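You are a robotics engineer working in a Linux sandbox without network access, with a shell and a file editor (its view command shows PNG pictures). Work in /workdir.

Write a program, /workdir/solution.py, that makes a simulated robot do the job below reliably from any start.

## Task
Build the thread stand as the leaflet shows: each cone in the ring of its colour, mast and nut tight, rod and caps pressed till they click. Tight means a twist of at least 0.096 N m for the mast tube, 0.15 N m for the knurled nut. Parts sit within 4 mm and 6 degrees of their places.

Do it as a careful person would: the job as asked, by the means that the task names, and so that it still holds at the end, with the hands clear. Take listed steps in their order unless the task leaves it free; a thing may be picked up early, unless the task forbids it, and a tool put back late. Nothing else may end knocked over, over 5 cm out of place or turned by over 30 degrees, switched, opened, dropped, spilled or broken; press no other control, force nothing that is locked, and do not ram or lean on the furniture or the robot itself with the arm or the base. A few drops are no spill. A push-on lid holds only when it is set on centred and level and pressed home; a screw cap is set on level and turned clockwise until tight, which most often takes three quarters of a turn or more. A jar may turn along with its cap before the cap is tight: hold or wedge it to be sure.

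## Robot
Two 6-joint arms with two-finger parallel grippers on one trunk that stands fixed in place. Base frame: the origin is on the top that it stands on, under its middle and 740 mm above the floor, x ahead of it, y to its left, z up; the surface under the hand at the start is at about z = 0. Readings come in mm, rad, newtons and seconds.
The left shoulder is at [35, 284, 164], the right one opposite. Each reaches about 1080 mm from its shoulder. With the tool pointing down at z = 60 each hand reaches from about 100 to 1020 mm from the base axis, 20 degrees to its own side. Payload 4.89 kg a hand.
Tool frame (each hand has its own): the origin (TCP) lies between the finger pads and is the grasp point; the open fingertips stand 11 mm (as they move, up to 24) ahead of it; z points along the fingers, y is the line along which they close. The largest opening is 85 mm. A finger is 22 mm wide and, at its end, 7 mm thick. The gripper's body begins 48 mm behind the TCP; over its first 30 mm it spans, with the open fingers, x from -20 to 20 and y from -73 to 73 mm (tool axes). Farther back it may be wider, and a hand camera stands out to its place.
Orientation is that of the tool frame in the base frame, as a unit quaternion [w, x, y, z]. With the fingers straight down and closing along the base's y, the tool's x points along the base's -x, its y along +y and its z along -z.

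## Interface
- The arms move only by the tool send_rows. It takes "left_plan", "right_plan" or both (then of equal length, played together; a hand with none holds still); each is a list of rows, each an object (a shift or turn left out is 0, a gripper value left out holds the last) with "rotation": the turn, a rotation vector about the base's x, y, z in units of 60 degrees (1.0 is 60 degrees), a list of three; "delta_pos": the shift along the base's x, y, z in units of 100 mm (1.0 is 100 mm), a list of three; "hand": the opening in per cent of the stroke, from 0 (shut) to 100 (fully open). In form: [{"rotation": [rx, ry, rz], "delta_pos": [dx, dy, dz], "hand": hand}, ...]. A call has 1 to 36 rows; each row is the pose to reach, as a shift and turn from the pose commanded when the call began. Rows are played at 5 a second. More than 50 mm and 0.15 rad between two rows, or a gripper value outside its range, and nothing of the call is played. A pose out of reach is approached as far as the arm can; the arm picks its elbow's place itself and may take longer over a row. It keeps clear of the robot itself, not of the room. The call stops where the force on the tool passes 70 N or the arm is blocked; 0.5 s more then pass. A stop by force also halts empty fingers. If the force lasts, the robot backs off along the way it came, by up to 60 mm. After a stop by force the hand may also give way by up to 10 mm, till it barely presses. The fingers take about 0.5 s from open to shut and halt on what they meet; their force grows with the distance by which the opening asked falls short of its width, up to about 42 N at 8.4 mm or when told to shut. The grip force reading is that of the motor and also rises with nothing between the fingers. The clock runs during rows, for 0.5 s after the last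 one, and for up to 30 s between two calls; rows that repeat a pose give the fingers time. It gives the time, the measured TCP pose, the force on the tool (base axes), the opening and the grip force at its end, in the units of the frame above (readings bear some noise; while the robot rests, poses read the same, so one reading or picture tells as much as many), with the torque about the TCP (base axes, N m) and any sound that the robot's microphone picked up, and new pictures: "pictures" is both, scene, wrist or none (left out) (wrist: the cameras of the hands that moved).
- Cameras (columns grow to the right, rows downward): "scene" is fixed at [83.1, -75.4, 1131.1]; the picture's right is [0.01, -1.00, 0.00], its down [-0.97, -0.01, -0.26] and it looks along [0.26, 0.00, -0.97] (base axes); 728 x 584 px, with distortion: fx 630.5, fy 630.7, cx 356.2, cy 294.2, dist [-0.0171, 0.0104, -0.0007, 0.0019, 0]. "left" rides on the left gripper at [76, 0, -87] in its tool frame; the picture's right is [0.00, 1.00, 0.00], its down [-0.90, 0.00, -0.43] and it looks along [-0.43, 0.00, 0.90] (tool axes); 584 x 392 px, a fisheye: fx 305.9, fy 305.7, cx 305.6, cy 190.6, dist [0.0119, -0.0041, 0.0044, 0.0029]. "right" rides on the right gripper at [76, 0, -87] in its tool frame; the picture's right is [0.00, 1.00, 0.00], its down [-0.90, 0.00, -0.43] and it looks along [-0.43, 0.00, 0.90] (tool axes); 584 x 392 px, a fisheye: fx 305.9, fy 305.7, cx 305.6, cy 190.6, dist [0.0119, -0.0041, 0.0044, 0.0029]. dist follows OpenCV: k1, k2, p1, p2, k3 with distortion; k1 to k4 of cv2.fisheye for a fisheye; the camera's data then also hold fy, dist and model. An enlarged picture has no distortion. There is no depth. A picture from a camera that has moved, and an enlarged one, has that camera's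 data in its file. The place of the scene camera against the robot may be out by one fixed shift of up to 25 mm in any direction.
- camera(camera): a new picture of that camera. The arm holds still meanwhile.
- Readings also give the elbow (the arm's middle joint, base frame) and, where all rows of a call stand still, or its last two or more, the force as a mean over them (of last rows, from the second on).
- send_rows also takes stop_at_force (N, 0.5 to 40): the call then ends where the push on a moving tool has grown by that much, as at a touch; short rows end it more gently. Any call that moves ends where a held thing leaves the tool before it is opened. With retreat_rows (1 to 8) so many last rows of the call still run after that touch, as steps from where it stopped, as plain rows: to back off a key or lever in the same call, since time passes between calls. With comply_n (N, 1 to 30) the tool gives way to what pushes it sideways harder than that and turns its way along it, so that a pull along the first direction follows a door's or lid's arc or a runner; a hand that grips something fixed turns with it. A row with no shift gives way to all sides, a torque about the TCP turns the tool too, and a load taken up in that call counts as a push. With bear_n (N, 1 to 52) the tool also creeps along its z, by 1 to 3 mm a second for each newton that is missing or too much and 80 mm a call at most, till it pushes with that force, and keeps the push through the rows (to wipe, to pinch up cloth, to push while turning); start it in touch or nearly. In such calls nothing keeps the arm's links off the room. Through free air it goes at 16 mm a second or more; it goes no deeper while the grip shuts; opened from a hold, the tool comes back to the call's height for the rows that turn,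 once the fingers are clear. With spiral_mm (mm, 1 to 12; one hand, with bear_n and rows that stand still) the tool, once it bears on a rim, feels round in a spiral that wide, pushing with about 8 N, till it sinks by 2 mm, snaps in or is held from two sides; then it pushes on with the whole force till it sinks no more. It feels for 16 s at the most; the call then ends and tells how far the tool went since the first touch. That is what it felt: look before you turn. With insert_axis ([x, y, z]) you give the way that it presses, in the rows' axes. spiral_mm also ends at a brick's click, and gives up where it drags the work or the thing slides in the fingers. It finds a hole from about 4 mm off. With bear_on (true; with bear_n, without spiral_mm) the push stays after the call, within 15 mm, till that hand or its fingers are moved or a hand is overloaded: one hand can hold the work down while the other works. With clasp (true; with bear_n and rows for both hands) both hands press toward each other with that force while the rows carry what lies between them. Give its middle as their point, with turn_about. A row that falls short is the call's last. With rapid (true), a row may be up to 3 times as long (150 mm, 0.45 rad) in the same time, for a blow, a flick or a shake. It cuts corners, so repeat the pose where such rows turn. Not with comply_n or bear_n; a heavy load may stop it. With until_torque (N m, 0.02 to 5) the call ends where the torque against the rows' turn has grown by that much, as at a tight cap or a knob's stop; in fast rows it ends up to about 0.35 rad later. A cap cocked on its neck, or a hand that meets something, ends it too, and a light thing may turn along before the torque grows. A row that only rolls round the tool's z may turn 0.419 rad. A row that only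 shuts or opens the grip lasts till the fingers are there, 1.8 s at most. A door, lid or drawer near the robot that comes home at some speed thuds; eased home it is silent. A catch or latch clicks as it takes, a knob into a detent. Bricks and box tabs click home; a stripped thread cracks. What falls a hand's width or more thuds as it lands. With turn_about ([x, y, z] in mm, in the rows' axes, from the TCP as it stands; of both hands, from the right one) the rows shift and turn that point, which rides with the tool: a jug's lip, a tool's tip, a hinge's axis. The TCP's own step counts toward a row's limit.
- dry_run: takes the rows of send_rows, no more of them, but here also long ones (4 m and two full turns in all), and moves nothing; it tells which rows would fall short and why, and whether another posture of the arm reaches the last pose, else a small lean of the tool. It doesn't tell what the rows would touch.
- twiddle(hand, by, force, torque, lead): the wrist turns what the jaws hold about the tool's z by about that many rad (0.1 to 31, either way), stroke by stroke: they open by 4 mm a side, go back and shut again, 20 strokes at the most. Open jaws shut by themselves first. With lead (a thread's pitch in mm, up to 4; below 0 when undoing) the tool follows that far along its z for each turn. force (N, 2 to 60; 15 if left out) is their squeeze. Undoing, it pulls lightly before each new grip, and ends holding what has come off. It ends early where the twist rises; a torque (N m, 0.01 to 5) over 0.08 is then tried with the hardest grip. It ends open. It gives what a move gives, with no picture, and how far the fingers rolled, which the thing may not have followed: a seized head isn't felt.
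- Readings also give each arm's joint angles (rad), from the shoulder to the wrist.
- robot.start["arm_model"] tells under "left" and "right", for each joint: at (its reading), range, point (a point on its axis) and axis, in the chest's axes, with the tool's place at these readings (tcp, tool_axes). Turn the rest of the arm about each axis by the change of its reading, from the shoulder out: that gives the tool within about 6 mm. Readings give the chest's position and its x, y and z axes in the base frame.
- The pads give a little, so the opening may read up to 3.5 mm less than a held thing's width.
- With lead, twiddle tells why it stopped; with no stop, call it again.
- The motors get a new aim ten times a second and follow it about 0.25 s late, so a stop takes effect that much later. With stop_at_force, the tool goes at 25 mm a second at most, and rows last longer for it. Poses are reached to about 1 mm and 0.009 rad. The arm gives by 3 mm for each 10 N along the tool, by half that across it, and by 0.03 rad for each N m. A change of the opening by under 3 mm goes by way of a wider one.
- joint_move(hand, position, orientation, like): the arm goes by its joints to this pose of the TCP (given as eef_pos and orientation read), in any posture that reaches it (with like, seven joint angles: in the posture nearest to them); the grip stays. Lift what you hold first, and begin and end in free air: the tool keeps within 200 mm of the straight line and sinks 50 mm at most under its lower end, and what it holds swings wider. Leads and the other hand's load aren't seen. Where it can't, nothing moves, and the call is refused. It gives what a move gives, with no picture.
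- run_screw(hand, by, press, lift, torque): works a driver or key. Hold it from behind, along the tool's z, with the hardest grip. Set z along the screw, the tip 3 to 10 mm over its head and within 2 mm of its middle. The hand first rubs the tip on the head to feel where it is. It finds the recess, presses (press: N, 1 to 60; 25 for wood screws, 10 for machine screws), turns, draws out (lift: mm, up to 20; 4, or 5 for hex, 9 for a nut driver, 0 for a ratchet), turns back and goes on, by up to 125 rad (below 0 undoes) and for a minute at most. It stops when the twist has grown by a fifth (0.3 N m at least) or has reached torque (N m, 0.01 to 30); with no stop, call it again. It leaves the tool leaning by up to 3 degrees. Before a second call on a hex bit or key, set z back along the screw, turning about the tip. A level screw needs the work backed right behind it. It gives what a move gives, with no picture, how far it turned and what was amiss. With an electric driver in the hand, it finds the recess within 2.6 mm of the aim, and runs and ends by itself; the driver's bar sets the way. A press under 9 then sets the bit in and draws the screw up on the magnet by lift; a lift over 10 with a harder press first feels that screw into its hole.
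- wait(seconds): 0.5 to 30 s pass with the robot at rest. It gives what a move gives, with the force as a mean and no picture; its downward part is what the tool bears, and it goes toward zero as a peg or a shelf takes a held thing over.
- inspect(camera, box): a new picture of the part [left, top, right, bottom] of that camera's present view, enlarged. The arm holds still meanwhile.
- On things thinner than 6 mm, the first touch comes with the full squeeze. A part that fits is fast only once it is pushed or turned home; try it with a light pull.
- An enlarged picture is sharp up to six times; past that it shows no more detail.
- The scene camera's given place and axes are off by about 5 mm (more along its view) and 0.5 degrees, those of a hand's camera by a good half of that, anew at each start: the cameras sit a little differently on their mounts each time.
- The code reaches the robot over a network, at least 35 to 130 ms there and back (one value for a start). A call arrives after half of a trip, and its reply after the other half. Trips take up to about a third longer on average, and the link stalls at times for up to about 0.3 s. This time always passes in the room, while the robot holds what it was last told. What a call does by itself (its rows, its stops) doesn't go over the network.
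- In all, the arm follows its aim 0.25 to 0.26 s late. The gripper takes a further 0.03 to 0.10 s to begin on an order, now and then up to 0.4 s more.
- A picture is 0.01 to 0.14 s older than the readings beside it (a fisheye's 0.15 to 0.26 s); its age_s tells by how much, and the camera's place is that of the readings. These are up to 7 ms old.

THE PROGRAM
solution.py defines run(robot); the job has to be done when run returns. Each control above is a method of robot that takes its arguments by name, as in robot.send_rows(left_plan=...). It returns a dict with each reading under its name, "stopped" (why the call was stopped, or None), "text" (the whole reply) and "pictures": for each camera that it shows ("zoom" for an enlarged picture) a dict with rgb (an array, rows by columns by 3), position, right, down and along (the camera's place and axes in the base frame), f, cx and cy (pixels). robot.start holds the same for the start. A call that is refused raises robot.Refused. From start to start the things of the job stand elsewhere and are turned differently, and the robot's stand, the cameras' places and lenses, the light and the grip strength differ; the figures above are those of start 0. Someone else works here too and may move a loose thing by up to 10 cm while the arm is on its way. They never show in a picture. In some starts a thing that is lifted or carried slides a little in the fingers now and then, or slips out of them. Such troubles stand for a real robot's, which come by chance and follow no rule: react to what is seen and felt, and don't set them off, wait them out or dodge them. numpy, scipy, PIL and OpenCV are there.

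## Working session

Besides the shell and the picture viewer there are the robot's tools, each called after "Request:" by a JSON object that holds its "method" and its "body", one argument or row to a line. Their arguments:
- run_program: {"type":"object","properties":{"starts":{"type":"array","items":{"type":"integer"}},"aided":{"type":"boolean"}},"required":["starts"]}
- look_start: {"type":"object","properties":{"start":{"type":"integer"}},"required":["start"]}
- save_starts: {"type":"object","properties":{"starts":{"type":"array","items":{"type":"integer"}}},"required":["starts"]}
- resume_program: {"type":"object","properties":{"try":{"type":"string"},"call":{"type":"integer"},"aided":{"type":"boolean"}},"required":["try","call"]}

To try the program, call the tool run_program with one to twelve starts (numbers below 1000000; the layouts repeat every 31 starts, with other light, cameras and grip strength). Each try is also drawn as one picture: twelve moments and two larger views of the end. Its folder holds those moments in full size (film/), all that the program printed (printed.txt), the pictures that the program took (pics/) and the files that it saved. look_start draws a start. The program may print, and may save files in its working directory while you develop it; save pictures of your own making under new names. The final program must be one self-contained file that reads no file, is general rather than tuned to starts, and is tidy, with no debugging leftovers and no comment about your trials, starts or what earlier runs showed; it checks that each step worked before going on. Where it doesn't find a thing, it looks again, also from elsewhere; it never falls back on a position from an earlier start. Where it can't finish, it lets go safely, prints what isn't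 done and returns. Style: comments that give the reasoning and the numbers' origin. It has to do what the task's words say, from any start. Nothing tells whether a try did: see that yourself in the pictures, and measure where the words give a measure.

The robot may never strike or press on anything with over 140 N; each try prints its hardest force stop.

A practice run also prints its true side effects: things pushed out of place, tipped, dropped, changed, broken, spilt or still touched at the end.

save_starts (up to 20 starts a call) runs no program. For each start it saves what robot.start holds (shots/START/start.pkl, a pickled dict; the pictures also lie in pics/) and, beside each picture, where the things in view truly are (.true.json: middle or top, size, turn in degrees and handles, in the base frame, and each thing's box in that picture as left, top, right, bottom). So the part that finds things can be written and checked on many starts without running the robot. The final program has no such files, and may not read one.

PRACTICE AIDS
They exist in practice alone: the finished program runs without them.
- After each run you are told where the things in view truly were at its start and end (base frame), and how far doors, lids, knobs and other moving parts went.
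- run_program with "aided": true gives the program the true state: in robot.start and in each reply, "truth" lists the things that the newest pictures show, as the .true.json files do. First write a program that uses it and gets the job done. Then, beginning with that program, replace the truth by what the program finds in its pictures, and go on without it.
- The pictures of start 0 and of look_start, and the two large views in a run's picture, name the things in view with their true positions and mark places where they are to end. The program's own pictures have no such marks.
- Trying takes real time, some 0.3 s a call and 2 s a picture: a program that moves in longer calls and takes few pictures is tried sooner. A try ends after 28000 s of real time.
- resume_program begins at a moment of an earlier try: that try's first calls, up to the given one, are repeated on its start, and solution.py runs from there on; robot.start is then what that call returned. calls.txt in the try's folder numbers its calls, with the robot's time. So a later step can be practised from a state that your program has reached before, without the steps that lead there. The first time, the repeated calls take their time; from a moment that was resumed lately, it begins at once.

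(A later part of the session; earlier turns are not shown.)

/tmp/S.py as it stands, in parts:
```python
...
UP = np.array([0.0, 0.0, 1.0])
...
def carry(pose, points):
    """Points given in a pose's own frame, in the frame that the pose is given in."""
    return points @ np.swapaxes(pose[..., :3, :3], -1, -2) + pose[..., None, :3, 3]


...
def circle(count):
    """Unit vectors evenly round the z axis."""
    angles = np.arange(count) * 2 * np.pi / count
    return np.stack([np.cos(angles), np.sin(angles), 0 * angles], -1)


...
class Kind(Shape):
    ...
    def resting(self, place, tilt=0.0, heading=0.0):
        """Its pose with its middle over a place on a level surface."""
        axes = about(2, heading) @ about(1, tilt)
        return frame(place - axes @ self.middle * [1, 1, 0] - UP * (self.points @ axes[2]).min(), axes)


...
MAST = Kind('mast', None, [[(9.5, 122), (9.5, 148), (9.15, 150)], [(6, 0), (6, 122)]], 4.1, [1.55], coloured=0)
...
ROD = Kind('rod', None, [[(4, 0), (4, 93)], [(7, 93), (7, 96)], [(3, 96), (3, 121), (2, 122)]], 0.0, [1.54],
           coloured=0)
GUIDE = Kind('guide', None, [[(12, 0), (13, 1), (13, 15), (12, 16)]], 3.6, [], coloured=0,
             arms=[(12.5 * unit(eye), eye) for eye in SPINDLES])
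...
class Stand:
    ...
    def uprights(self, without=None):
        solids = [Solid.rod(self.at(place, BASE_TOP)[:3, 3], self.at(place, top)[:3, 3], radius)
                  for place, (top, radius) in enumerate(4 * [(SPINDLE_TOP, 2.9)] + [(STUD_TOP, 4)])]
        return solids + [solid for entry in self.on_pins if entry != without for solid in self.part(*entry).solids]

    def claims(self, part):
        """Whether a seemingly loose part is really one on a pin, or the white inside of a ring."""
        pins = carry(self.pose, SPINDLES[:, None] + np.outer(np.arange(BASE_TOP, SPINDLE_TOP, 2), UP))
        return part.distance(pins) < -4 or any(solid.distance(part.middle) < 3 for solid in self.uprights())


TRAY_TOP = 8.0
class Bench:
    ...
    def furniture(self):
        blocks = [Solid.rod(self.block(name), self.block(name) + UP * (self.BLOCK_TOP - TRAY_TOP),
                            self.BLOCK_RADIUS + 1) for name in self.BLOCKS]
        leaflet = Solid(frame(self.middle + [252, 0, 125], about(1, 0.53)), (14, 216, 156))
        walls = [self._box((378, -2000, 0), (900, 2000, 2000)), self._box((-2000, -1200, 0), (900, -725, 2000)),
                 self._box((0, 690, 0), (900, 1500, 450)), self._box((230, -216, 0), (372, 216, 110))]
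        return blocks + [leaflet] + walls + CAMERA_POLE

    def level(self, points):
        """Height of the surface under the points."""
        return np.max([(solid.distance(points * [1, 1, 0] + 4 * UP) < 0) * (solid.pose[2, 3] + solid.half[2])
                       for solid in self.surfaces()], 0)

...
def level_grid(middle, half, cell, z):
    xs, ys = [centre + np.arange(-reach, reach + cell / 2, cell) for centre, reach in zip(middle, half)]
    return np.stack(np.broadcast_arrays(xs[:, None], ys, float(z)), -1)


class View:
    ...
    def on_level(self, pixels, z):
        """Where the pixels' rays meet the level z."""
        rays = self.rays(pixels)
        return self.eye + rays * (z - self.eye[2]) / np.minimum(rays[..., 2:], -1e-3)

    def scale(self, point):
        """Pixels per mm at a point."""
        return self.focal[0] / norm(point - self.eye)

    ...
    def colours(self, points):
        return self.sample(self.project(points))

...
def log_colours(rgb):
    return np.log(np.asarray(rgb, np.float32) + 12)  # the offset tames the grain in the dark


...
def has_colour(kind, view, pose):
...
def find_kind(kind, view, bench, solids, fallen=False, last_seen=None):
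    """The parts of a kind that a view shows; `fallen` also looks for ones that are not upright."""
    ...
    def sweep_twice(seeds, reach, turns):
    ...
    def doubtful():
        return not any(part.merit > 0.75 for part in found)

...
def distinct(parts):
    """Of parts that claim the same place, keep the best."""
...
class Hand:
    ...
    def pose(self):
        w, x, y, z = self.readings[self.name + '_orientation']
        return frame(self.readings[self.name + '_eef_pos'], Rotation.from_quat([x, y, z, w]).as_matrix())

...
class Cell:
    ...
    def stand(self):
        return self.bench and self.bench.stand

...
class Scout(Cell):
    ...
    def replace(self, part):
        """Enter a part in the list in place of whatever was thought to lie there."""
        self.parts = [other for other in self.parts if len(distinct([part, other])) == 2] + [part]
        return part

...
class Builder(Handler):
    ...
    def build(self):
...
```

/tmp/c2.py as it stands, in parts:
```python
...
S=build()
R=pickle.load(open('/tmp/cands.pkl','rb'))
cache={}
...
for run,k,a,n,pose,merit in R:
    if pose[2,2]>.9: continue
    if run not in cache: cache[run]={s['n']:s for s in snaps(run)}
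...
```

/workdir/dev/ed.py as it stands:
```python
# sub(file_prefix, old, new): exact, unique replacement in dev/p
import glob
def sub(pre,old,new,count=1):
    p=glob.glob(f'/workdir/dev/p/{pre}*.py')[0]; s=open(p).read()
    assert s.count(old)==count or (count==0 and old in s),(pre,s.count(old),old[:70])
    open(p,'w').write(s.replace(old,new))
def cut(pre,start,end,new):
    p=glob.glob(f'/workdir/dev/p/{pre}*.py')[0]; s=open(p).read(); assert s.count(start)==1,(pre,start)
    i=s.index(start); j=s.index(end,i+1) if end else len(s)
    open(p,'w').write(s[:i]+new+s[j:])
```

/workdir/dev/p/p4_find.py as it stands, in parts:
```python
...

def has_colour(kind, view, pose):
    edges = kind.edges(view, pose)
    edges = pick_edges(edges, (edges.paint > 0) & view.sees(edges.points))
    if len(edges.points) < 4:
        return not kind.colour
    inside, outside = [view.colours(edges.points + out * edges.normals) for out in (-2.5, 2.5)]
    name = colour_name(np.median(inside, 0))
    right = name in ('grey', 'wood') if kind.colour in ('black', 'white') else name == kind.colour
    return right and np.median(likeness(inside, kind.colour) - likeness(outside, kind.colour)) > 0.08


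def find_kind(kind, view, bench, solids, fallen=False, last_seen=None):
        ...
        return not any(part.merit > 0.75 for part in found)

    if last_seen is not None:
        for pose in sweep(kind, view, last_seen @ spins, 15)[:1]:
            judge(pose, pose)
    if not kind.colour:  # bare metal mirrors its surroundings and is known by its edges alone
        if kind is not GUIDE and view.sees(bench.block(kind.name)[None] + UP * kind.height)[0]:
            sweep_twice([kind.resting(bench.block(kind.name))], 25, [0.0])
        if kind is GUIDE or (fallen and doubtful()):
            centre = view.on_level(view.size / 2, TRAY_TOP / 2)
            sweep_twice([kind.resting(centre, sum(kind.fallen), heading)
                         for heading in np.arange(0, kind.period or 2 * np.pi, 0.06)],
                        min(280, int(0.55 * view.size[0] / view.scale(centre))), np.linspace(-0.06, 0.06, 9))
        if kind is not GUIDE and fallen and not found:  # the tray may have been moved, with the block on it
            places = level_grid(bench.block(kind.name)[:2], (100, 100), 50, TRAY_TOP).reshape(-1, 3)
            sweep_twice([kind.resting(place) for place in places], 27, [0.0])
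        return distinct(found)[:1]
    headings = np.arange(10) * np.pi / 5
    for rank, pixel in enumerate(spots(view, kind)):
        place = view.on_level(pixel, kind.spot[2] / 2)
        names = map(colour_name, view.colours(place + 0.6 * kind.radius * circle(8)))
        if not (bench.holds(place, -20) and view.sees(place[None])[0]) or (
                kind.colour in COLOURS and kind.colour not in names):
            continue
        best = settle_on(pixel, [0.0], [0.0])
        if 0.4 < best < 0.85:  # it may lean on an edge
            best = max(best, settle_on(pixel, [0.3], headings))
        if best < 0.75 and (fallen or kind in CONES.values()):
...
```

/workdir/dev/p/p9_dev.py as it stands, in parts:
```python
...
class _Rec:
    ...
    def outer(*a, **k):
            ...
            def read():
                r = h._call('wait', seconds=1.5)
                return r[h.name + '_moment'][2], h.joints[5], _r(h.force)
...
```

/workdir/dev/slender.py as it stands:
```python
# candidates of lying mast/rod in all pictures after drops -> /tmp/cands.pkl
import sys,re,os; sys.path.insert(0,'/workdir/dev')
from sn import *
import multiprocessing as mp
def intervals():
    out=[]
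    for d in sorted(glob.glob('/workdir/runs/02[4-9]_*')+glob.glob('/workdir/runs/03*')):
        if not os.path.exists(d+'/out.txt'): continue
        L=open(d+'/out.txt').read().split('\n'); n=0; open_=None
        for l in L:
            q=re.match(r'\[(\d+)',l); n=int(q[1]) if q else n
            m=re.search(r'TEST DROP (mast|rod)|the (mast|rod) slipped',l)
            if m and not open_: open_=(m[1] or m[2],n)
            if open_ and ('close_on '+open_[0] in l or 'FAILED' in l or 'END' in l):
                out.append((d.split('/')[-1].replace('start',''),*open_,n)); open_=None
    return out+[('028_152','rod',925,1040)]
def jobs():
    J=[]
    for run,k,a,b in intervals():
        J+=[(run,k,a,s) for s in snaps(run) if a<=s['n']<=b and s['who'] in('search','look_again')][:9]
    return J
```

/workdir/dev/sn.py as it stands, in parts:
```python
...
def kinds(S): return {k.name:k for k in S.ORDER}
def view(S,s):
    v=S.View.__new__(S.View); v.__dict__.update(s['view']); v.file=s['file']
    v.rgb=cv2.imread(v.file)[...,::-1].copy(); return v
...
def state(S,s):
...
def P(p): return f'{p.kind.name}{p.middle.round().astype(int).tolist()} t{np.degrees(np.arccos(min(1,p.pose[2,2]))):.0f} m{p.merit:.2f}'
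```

View /tmp/m.png

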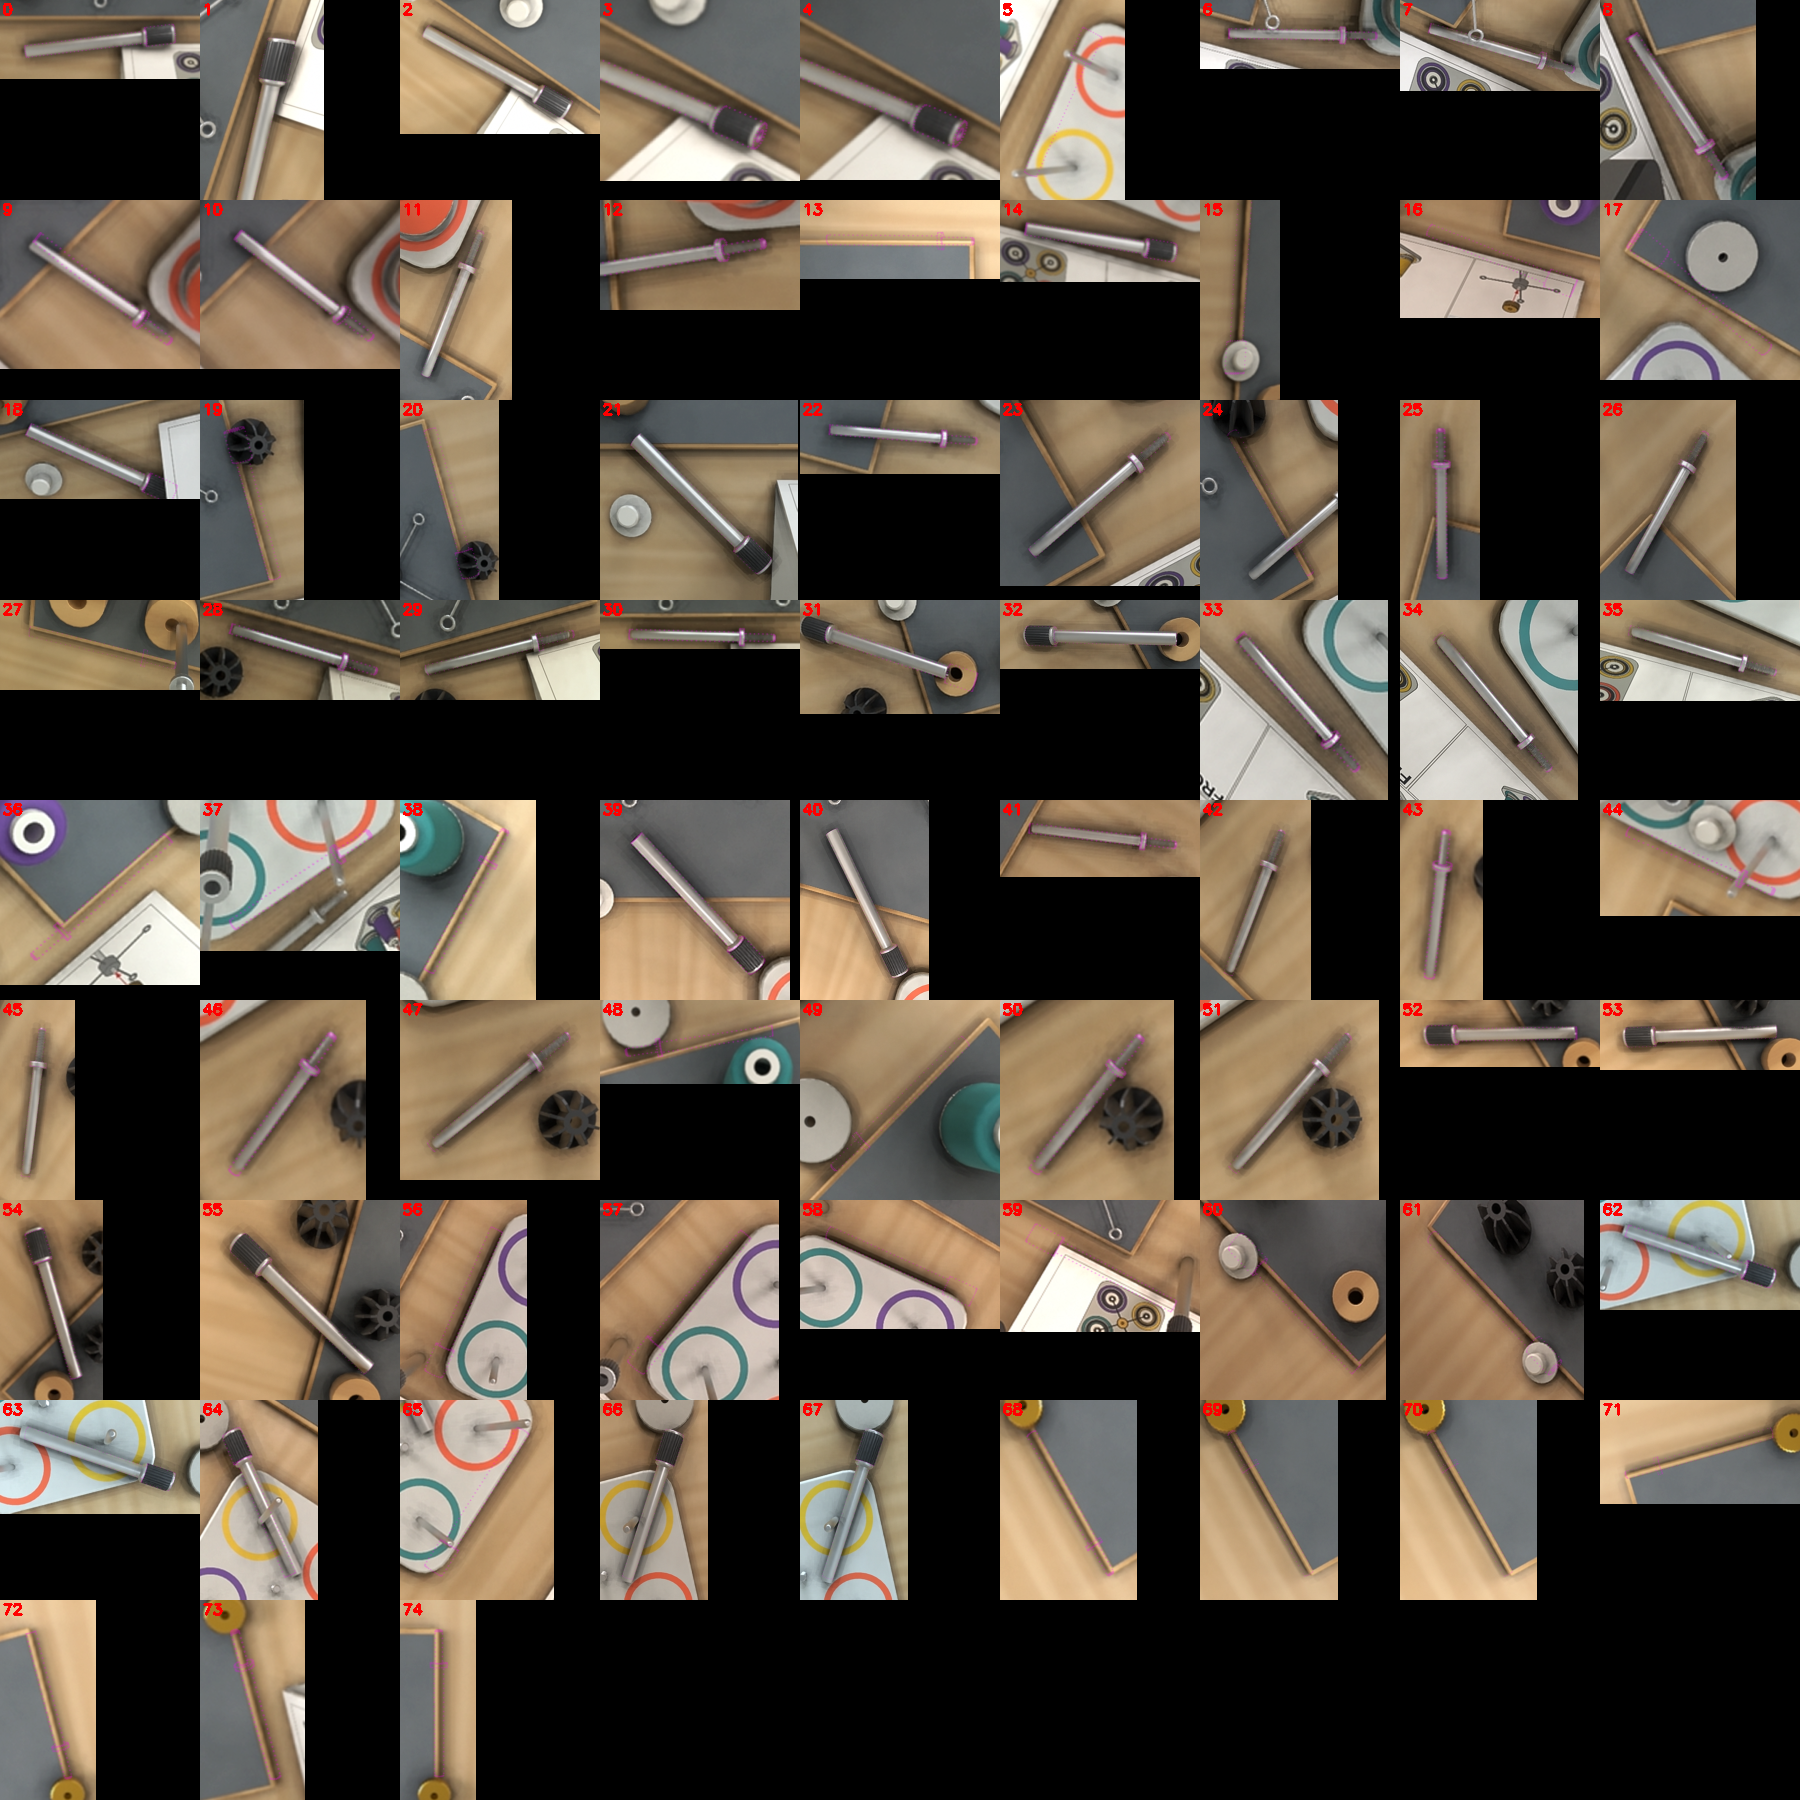

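```bash
cd /workdir; export OMP_NUM_THREADS=1 OPENBLAS_NUM_THREADS=1; python3 - <<'E'
import sys; sys.path.insert(0,'/workdir/dev')
from ed import *
sub('p4','''def has_colour(kind, view, pose):
    edges = kind.edges(view, pose)
''','''def has_colour(kind, view, pose):
    if kind in (MAST, ROD) and pose[2, 2] < 0.9:
        # Lying metal mirrors the ceiling: its log of red over blue stays under 0.25, while wood's is over 0.35.
        flanks = carry(pose, np.outer(np.arange(5, kind.height, 5), UP)) + 2.2 * circle(6)[:, None]
        return np.median(log_colours(view.colours(flanks)) @ [1, 0, -1], 1).max() < 0.31
    edges = kind.edges(view, pose)
''')
cut('p4','''        if kind is GUIDE or (fallen and doubtful()):''','''        return distinct(found)[:1]''','''        centre = view.on_level(view.size / 2, TRAY_TOP / 2)
        reach = min(280, int(0.55 * view.size[0] / view.scale(centre)))
        if kind is GUIDE or (fallen and doubtful()):
            sweep_twice([kind.resting(centre, sum(kind.fallen), heading)
                         for heading in np.arange(0, kind.period or 2 * np.pi, 0.06)],
                        reach, np.linspace(-0.06, 0.06, 9))
        if kind is not GUIDE and fallen and doubtful():  # it may stand on its foot, or its block may have been moved
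            places = level_grid(centre[:2], (reach, reach), 40, 0).reshape(-1, 3)
            places[:, 2] = bench.level(places)
            sweep_twice([kind.resting(place) for place in places], 22, [0.0])
''')
E
cat > /tmp/c3.py <<'E'
import sys,time; sys.path.insert(0,'/workdir/dev')
from slender import *
S=build()
def work(j):
    run,k,a,s=j; v=view(S,s); b,h=state(S,s); kind=kinds(S)[k]
    t=time.process_time()
    f=S.find_kind(kind,v,b.bench,b.bench.furniture()+b.stand.uprights(),True)
    return (run,k,a,s['n'],s['who'],[P(p)+' CLAIMED'*b.stand.claims(p) for p in f],round(time.process_time()-t,1))
if __name__=='__main__':
    J=jobs(); print(len(J))
    with mp.Pool(2) as p:
        last=None
        for r in p.map(work,J,1):
            if r[:3]!=last: print('\n',*r[:3],end=': '); last=r[:3]
            print(r[3],r[4][0],*[x.split('[',1)[1] for x in r[5]],f'({r[6]})',end=' | ')
E
time python3 /tmp/c3.py
```

```text
112

 024_63 mast 122: 128 s 533, -424, 11] t89 m0.82 (4.3) | 132 l 533, -425, 11] t90 m0.82 (1.8) | 158 l 610, -494, 75] t2 m0.63 (2.8) | 182 l 533, -424, 10] t89 m0.83 (2.2) | 212 s 533, -422, 12] t89 m0.74 (6.0) | 217 l (2.2) | 243 s 533, -421, 12] t89 m0.74 (5.8) | 247 l (3.0) | 267 s 487, -145, 12] t89 m0.51 (7.1) | 
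 024_64 rod 1093: 1099 s 507, 25, 8] t86 m0.86 (4.2) | 1103 l 508, 25, 10] t85 m0.83 (2.1) | 1107 l (2.3) | 1135 s 509, 25, 9] t87 m0.83 (4.3) | 
 024_73 rod 846: 853 s 543, -77, 61] t2 m0.68 (6.5) | 857 l 549, 7, 61] t2 m0.63 (3.7) | 862 s 444, 24, 10] t88 m0.72 (6.9) | 869 l 444, 21, 11] t89 m0.73 (3.6) | 873 l 478, -119, 69] t1 m0.65 (2.7) | 900 l (2.9) | 927 s 443, 21, 10] t89 m0.81 (4.0) | 931 s (6.4) | 935 s (6.5) | 
 024_88 mast 134: 141 s 516, -8, 12] t88 m0.73 (6.7) | 145 s (7.0) | 150 s (7.0) | 155 s (6.9) | 159 s (6.9) | 165 s (6.9) | 169 s -4, 48, 75] t1 m0.58 (6.4) | 174 s (6.9) | 179 s 724, 712, 75] t3 m0.74 (6.8) | 
 026_105 mast 117: 126 l 150, 238, 75] t0 m0.94 (3.4) | 134 l (3.7) | 160 s (6.8) | 164 l (4.8) | 168 s (6.8) | 172 s (6.9) | 176 s 599, 204, 75] t0 m0.68 (6.9) | 183 s 559, -234, 13] t88 m0.48 (6.9) | 188 l 585, -207, 75] t2 m0.78 (4.9) | 
 026_105 rod 861: 868 s 474, -99, 7] t90 m0.78 (4.3) | 874 l 473, -99, 8] t90 m0.73 (3.8) | 
 026_105 rod 917: 924 s 225, -103, 11] t91 m0.82 (4.2) | 928 l 226, -103, 9] t88 m0.67 (3.8) | 
 026_110 mast 122: 130 l 157, 269, 75] t0 m0.93 (3.4) | 158 s 470, -265, 83] t1 m0.78 (0.1) | 163 l 470, -264, 83] t1 m0.87 (0.1) | 
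 026_110 rod 484: 490 s 473, -188, 69] t0 m0.77 (0.1) | 494 l 482, -182, 69] t3 m0.71 (3.8) | 504 l 481, -183, 69] t3 m0.70 (3.9) | 513 l 481, -191, 69] t2 m0.72 (3.7) | 530 l (3.8) | 534 s 529, -103, 10] t87 m0.81 (4.4) | 538 l 541, -9, 61] t2 m0.76 (4.1) | 543 l 574, -172, 61] t4 m0.60 (2.8) | 569 s 529, -103, 10] t88 m0.78 (4.5) | 
 026_96 mast 119: 125 s 439, -312, 10] t88 m0.73 (6.2) | 129 l 427, -328, 12] t90 m0.75 (3.0) | 
 026_96 rod 287: 293 s 515, 85, 12] t87 m0.77 (5.2) | 297 l 538, 40, 61] t0 m0.75 (3.9) | 315 l 521, 85, 8] t89 m0.76 (3.2) | 320 l (3.1) | 349 s 491, 131, 10] t89 m0.45 (6.4) | 353 l (3.8) | 358 s (6.7) | 363 l (4.2) | 368 s (6.1) | 
 026_99 mast 129: 136 s 369, -113, 9] t91 m0.85 (4.5) | 140 l 370, -115, 14] t89 m0.90 (2.4) | 
 026_99 rod 1173: 1179 s 393, -57, 10] t89 m0.73 (6.3) | 1185 l 394, -57, 9] t89 m0.81 (2.1) | 
 026_99 rod 1197: 1207 s 384, -20, 9] t88 m0.72 (6.3) | 1211 l 382, -22, 9] t89 m0.83 (2.2) | 
 026_99 rod 1223: 1231 s 383, -20, 10] t89 m0.72 (6.7) | 1235 l 381, -21, 10] t89 m0.80 (2.2) | 
 026_99 rod 1255: 1261 l (3.3) | 1279 s (6.2) | 1284 l 217, 334, 61] t4 m0.65 (3.7) | 1288 s 319, 174, 60] t4 m0.61 (6.5) | 1293 s (6.5) | 1298 s (6.5) | 1303 s 391, 2, 10] t89 m0.76 (4.8) | 1308 l 389, 1, 9] t90 m0.72 (3.8) | 
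 027_126 rod 862: 867 s 467, -196, 69] t1 m0.95 (0.1) | 872 l 468, -197, 69] t0 m0.79 (0.1) | 
 027_133 mast 156: 162 s 404, -524, 8] t92 m0.73 (7.2) | 167 l 405, -522, 10] t90 m0.59 (4.8) | 175 s 405, -523, 10] t88 m0.78 (5.2) | 179 l 402, -501, 83] t0 m0.68 (4.5) | 
 028_137 mast 108: 113 s 494, -68, 75] t0 m0.87 (6.4) | 118 l 494, -68, 75] t0 m0.92 (4.3) | 123 s 494, -68, 75] t0 m0.89 (6.8) | 127 l 494, -68, 75] t0 m0.90 (4.7) | 132 s 493, -68, 75] t0 m0.90 (6.7) | 137 l 494, -68, 75] t0 m0.85 (4.6) | 141 s 494, -67, 75] t0 m0.93 (6.8) | 145 l 494, -68, 75] t0 m0.83 (4.4) | 149 s (7.0) | 
 028_139 mast 142: 148 s 305, 186, 13] t87 m0.82 (4.3) | 155 l 305, 184, 15] t87 m0.86 (2.9) | 
 028_139 mast 167: 175 s 287, 186, 13] t88 m0.59 (6.9) | 179 l 288, 186, 14] t88 m0.86 (2.3) | 187 l 289, 187, 15] t88 m0.85 (2.3) | 
 028_152 rod 925: 925 s (6.4) | 930 s 461, 441, 61] t2 m0.64 (6.5) | 935 l (3.9) | 953 l (3.7) | 969 l (3.7) | 986 l 466, 439, 61] t2 m0.53 (3.4) | 991 s 492, 387, 61] t1 m0.68 (6.3) | 996 l 465, 441, 61] t2 m0.55 (3.5) | 1001 s 491, 386, 61] t0 m0.64 (6.6) | 
real	4m27.731s
user	8m38.069s
sys	0m3.236s
```

```bash
cd /workdir; export OMP_NUM_THREADS=1 OPENBLAS_NUM_THREADS=1; cat > /tmp/c4.py <<'E'
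import sys,time; sys.path.insert(0,'/workdir/dev')
from slender import *
S=build()
W={'024_63':[158],'024_73':[853,857,873],'024_88':[169,179],'026_105':[126,176,188],'026_110':[130,158,163,490,494,504,513,538,543],'026_96':[297],'026_99':[1284,1288],'027_126':[867,872],'027_133':[179],'028_137':[113,118,137,145],'028_152':[930,986,991,996,1001]}
def work(j):
    run,k,a,s=j; v=view(S,s); b,h=state(S,s); kind=kinds(S)[k]
    f=S.find_kind(kind,v,b.bench,b.bench.furniture()+b.stand.uprights(),True)
    return [(run,k,a,s['n'],p.pose,p.merit) for p in f]
if __name__=='__main__':
    J=[j for j in jobs() if j[3]['n'] in W.get(j[0],[])]
    with mp.Pool(2) as p: R=sum(p.map(work,J,1),[])
    pickle.dump(R,open('/tmp/cands2.pkl','wb'))
E
python3 /tmp/c4.py; sed -e 's/cands.pkl/cands2.pkl/; s/if pose\[2,2\]>.9: continue/pass/; s/,9,200)/,7,250)/; s/kk=200/kk=250/' /tmp/c2.py > /tmp/c5.py; python3 /tmp/c5.py
```

```text
Traceback (most recent call last):
  File "/tmp/c5.py", line 23, in <module>
    print(i,run,k,n,m.round(),f'sc{v.scale(m):.1f} m{merit:.2f} cross{np.average(found[cross],weights=w[cross]+1e-6):.2f} warm',np.round([warm(o) for o in (-r-5,-r/2,0,r/2,r+5)],2))
                                                                      ~~~~~~~~~~^^^^^^^^^^^^^^^^^^^^^^^^^^^^^^^^^^^^
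ZeroDivisionError: Weights sum to zero, can't be normalized
```

View /tmp/m.png

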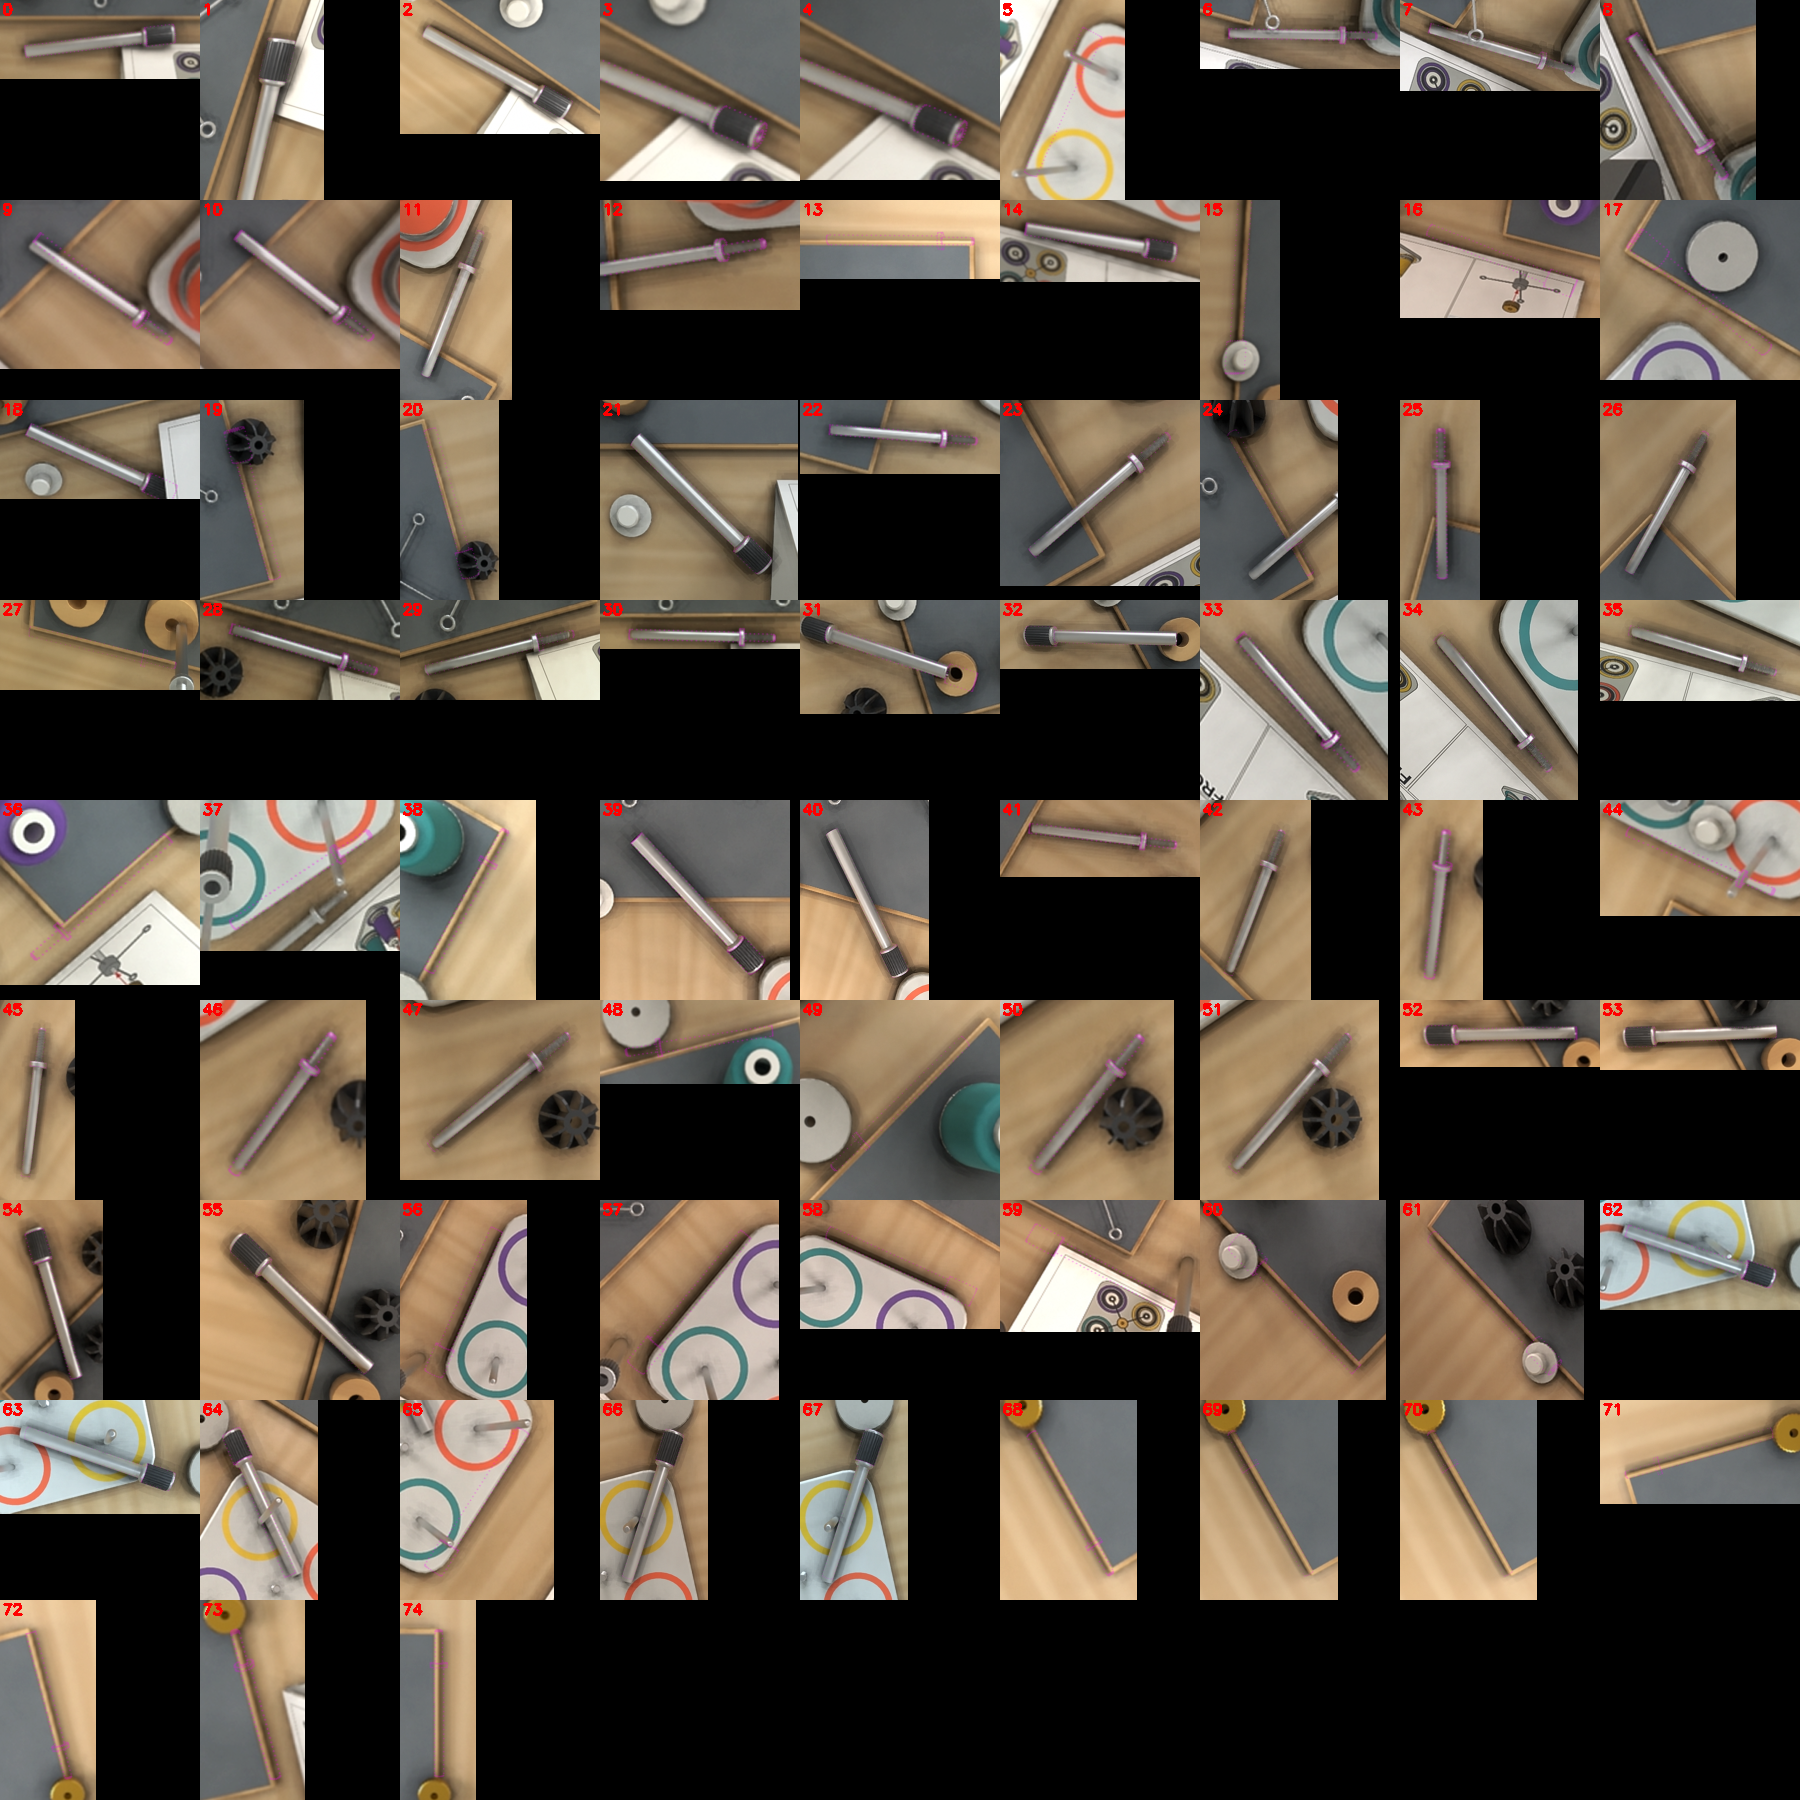

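```bash
cd /workdir; export OMP_NUM_THREADS=1 OPENBLAS_NUM_THREADS=1; python3 - <<'E'
s=open('/tmp/c5.py').read()
s=s.replace("cross=np.abs(e.normals@pose[:3,2])>0.7","cross=(e.points-pose[:3,3])@pose[:3,2]>kind.height-30")
s=s.replace("for o in (-r-5,-r/2,0,r/2,r+5)],2))","for o in (-r-5,-r/2,0,r/2,r+5)],2),'head',np.round(np.median(S.log_colours(v.colours(axis[-4:]))@[1,0,-1]),2))")
s=s.replace(',7,250)',',8,190)').replace('kk=250','kk=190')
open('/tmp/c5.py','w').write(s)
E
python3 /tmp/c5.py
```

```text
0 024_63 mast 158 [ 610. -494.   75.] sc3.6 m0.63 cross0.61 warm [0.12 0.1  0.09 0.1  0.1 ] head 0.1
1 024_73 rod 853 [543. -77.  61.] sc1.0 m0.68 cross0.59 warm [0.07 0.07 0.07 0.07 0.46] head 0.07
2 024_73 rod 857 [549.   7.  61.] sc2.2 m0.63 cross0.65 warm [0.17 0.16 0.14 0.13 0.12] head 0.33
3 024_73 rod 873 [ 478. -119.   69.] sc3.0 m0.65 cross0.61 warm [-0.05 -0.    0.02 -0.06 -0.05] head -0.04
4 024_88 mast 169 [-4. 48. 75.] sc1.3 m0.58 cross0.72 warm [0.08 0.07 0.08 0.08 0.41] head -0.1
5 024_88 mast 179 [724. 712.  75.] sc1.1 m0.74 cross0.00 warm [0.18 0.22 0.22 0.22 0.14] head 0.19
6 026_105 mast 126 [150. 238.  75.] sc2.7 m0.94 cross1.00 warm [0.07 0.81 0.75 0.69 0.06] head 0.75
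7 026_105 mast 176 [599. 204.  75.] sc1.3 m0.68 cross0.74 warm [0.03 0.14 0.06 0.06 0.05] head 1.0
8 026_105 mast 188 [ 585. -207.   75.] sc2.0 m0.78 cross0.90 warm [ 0.35 -0.02 -0.02 -0.    0.4 ] head -0.04
9 026_110 mast 130 [157. 269.  75.] sc2.6 m0.93 cross1.00 warm [0.17 0.81 0.85 0.83 0.17] head 0.85
10 026_110 mast 158 [ 470. -265.   83.] sc1.2 m0.78 cross0.88 warm [0.63 0.21 0.17 0.25 0.63] head 0.09
11 026_110 mast 163 [ 470. -264.   83.] sc2.1 m0.87 cross0.99 warm [0.53 0.17 0.12 0.33 0.52] head 0.03
12 026_110 rod 490 [ 473. -188.   69.] sc1.1 m0.77 cross0.91 warm [0.56 0.03 0.04 0.08 0.64] head 0.04
13 026_110 rod 494 [ 482. -182.   69.] sc2.4 m0.71 cross0.84 warm [0.48 0.05 0.13 0.25 0.52] head 0.04
14 026_110 rod 504 [ 481. -183.   69.] sc2.4 m0.70 cross0.86 warm [0.47 0.05 0.16 0.28 0.52] head 0.03
15 026_110 rod 513 [ 481. -191.   69.] sc2.4 m0.72 cross0.83 warm [0.5  0.03 0.1  0.17 0.52] head -0.06
16 026_110 rod 538 [541.  -9.  61.] sc2.0 m0.76 cross0.89 warm [0.45 0.16 0.17 0.16 0.16] head 0.22
17 026_110 rod 543 [ 574. -172.   61.] sc3.2 m0.60 cross0.59 warm [0.04 0.04 0.07 0.11 0.47] head 0.13
18 026_96 rod 297 [538.  40.  61.] sc2.2 m0.75 cross0.81 warm [0.04 0.07 0.07 0.07 0.07] head 0.09
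19 026_99 rod 1284 [217. 334.  61.] sc2.1 m0.65 cross0.67 warm [-0.03  0.42  0.42  0.44  0.1 ] head 0.48
20 026_99 rod 1288 [319. 174.  60.] sc1.0 m0.61 cross0.23 warm [-0.04  0.54  0.6   0.53  0.45] head 0.59
21 027_126 rod 867 [ 467. -196.   69.] sc1.1 m0.95 cross0.98 warm [0.55 0.05 0.06 0.05 0.54] head 0.05
22 027_126 rod 872 [ 468. -197.   69.] sc2.4 m0.79 cross0.94 warm [0.56 0.3  0.37 0.36 0.56] head 0.04
23 027_133 mast 179 [ 402. -501.   83.] sc2.2 m0.68 cross0.70 warm [0.05 0.07 0.08 0.06 0.09] head 0.07
24 028_137 mast 113 [494. -68.  75.] sc1.1 m0.87 cross0.93 warm [0.55 0.3  0.43 0.49 0.55] head 0.11
25 028_137 mast 118 [494. -68.  75.] sc1.9 m0.92 cross0.99 warm [0.55 0.27 0.49 0.52 0.56] head 0.12
26 028_137 mast 137 [494. -68.  75.] sc1.8 m0.85 cross0.88 warm [0.54 0.25 0.46 0.53 0.55] head 0.13
27 028_137 mast 145 [494. -68.  75.] sc2.2 m0.83 cross0.98 warm [0.49 0.54 0.5  0.42 0.5 ] head 0.06
28 028_152 rod 930 [461. 441.  61.] sc1.1 m0.64 cross0.36 warm [ 0.48  0.45  0.57  0.54 -0.05] head 0.58
29 028_152 rod 986 [466. 439.  61.] sc2.2 m0.53 cross0.00 warm [ 0.44  0.45  0.54  0.58 -0.04] head 0.58
30 028_152 rod 991 [492. 387.  61.] sc1.0 m0.68 cross0.75 warm [0.05 0.06 0.07 0.07 0.45] head 0.07
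31 028_152 rod 996 [465. 441.  61.] sc2.1 m0.55 cross0.00 warm [ 0.44  0.45  0.56  0.58 -0.05] head 0.58
32 028_152 rod 1001 [491. 386.  61.] sc1.0 m0.64 cross0.73 warm [0.05 0.06 0.07 0.07 0.45] head 0.07
```

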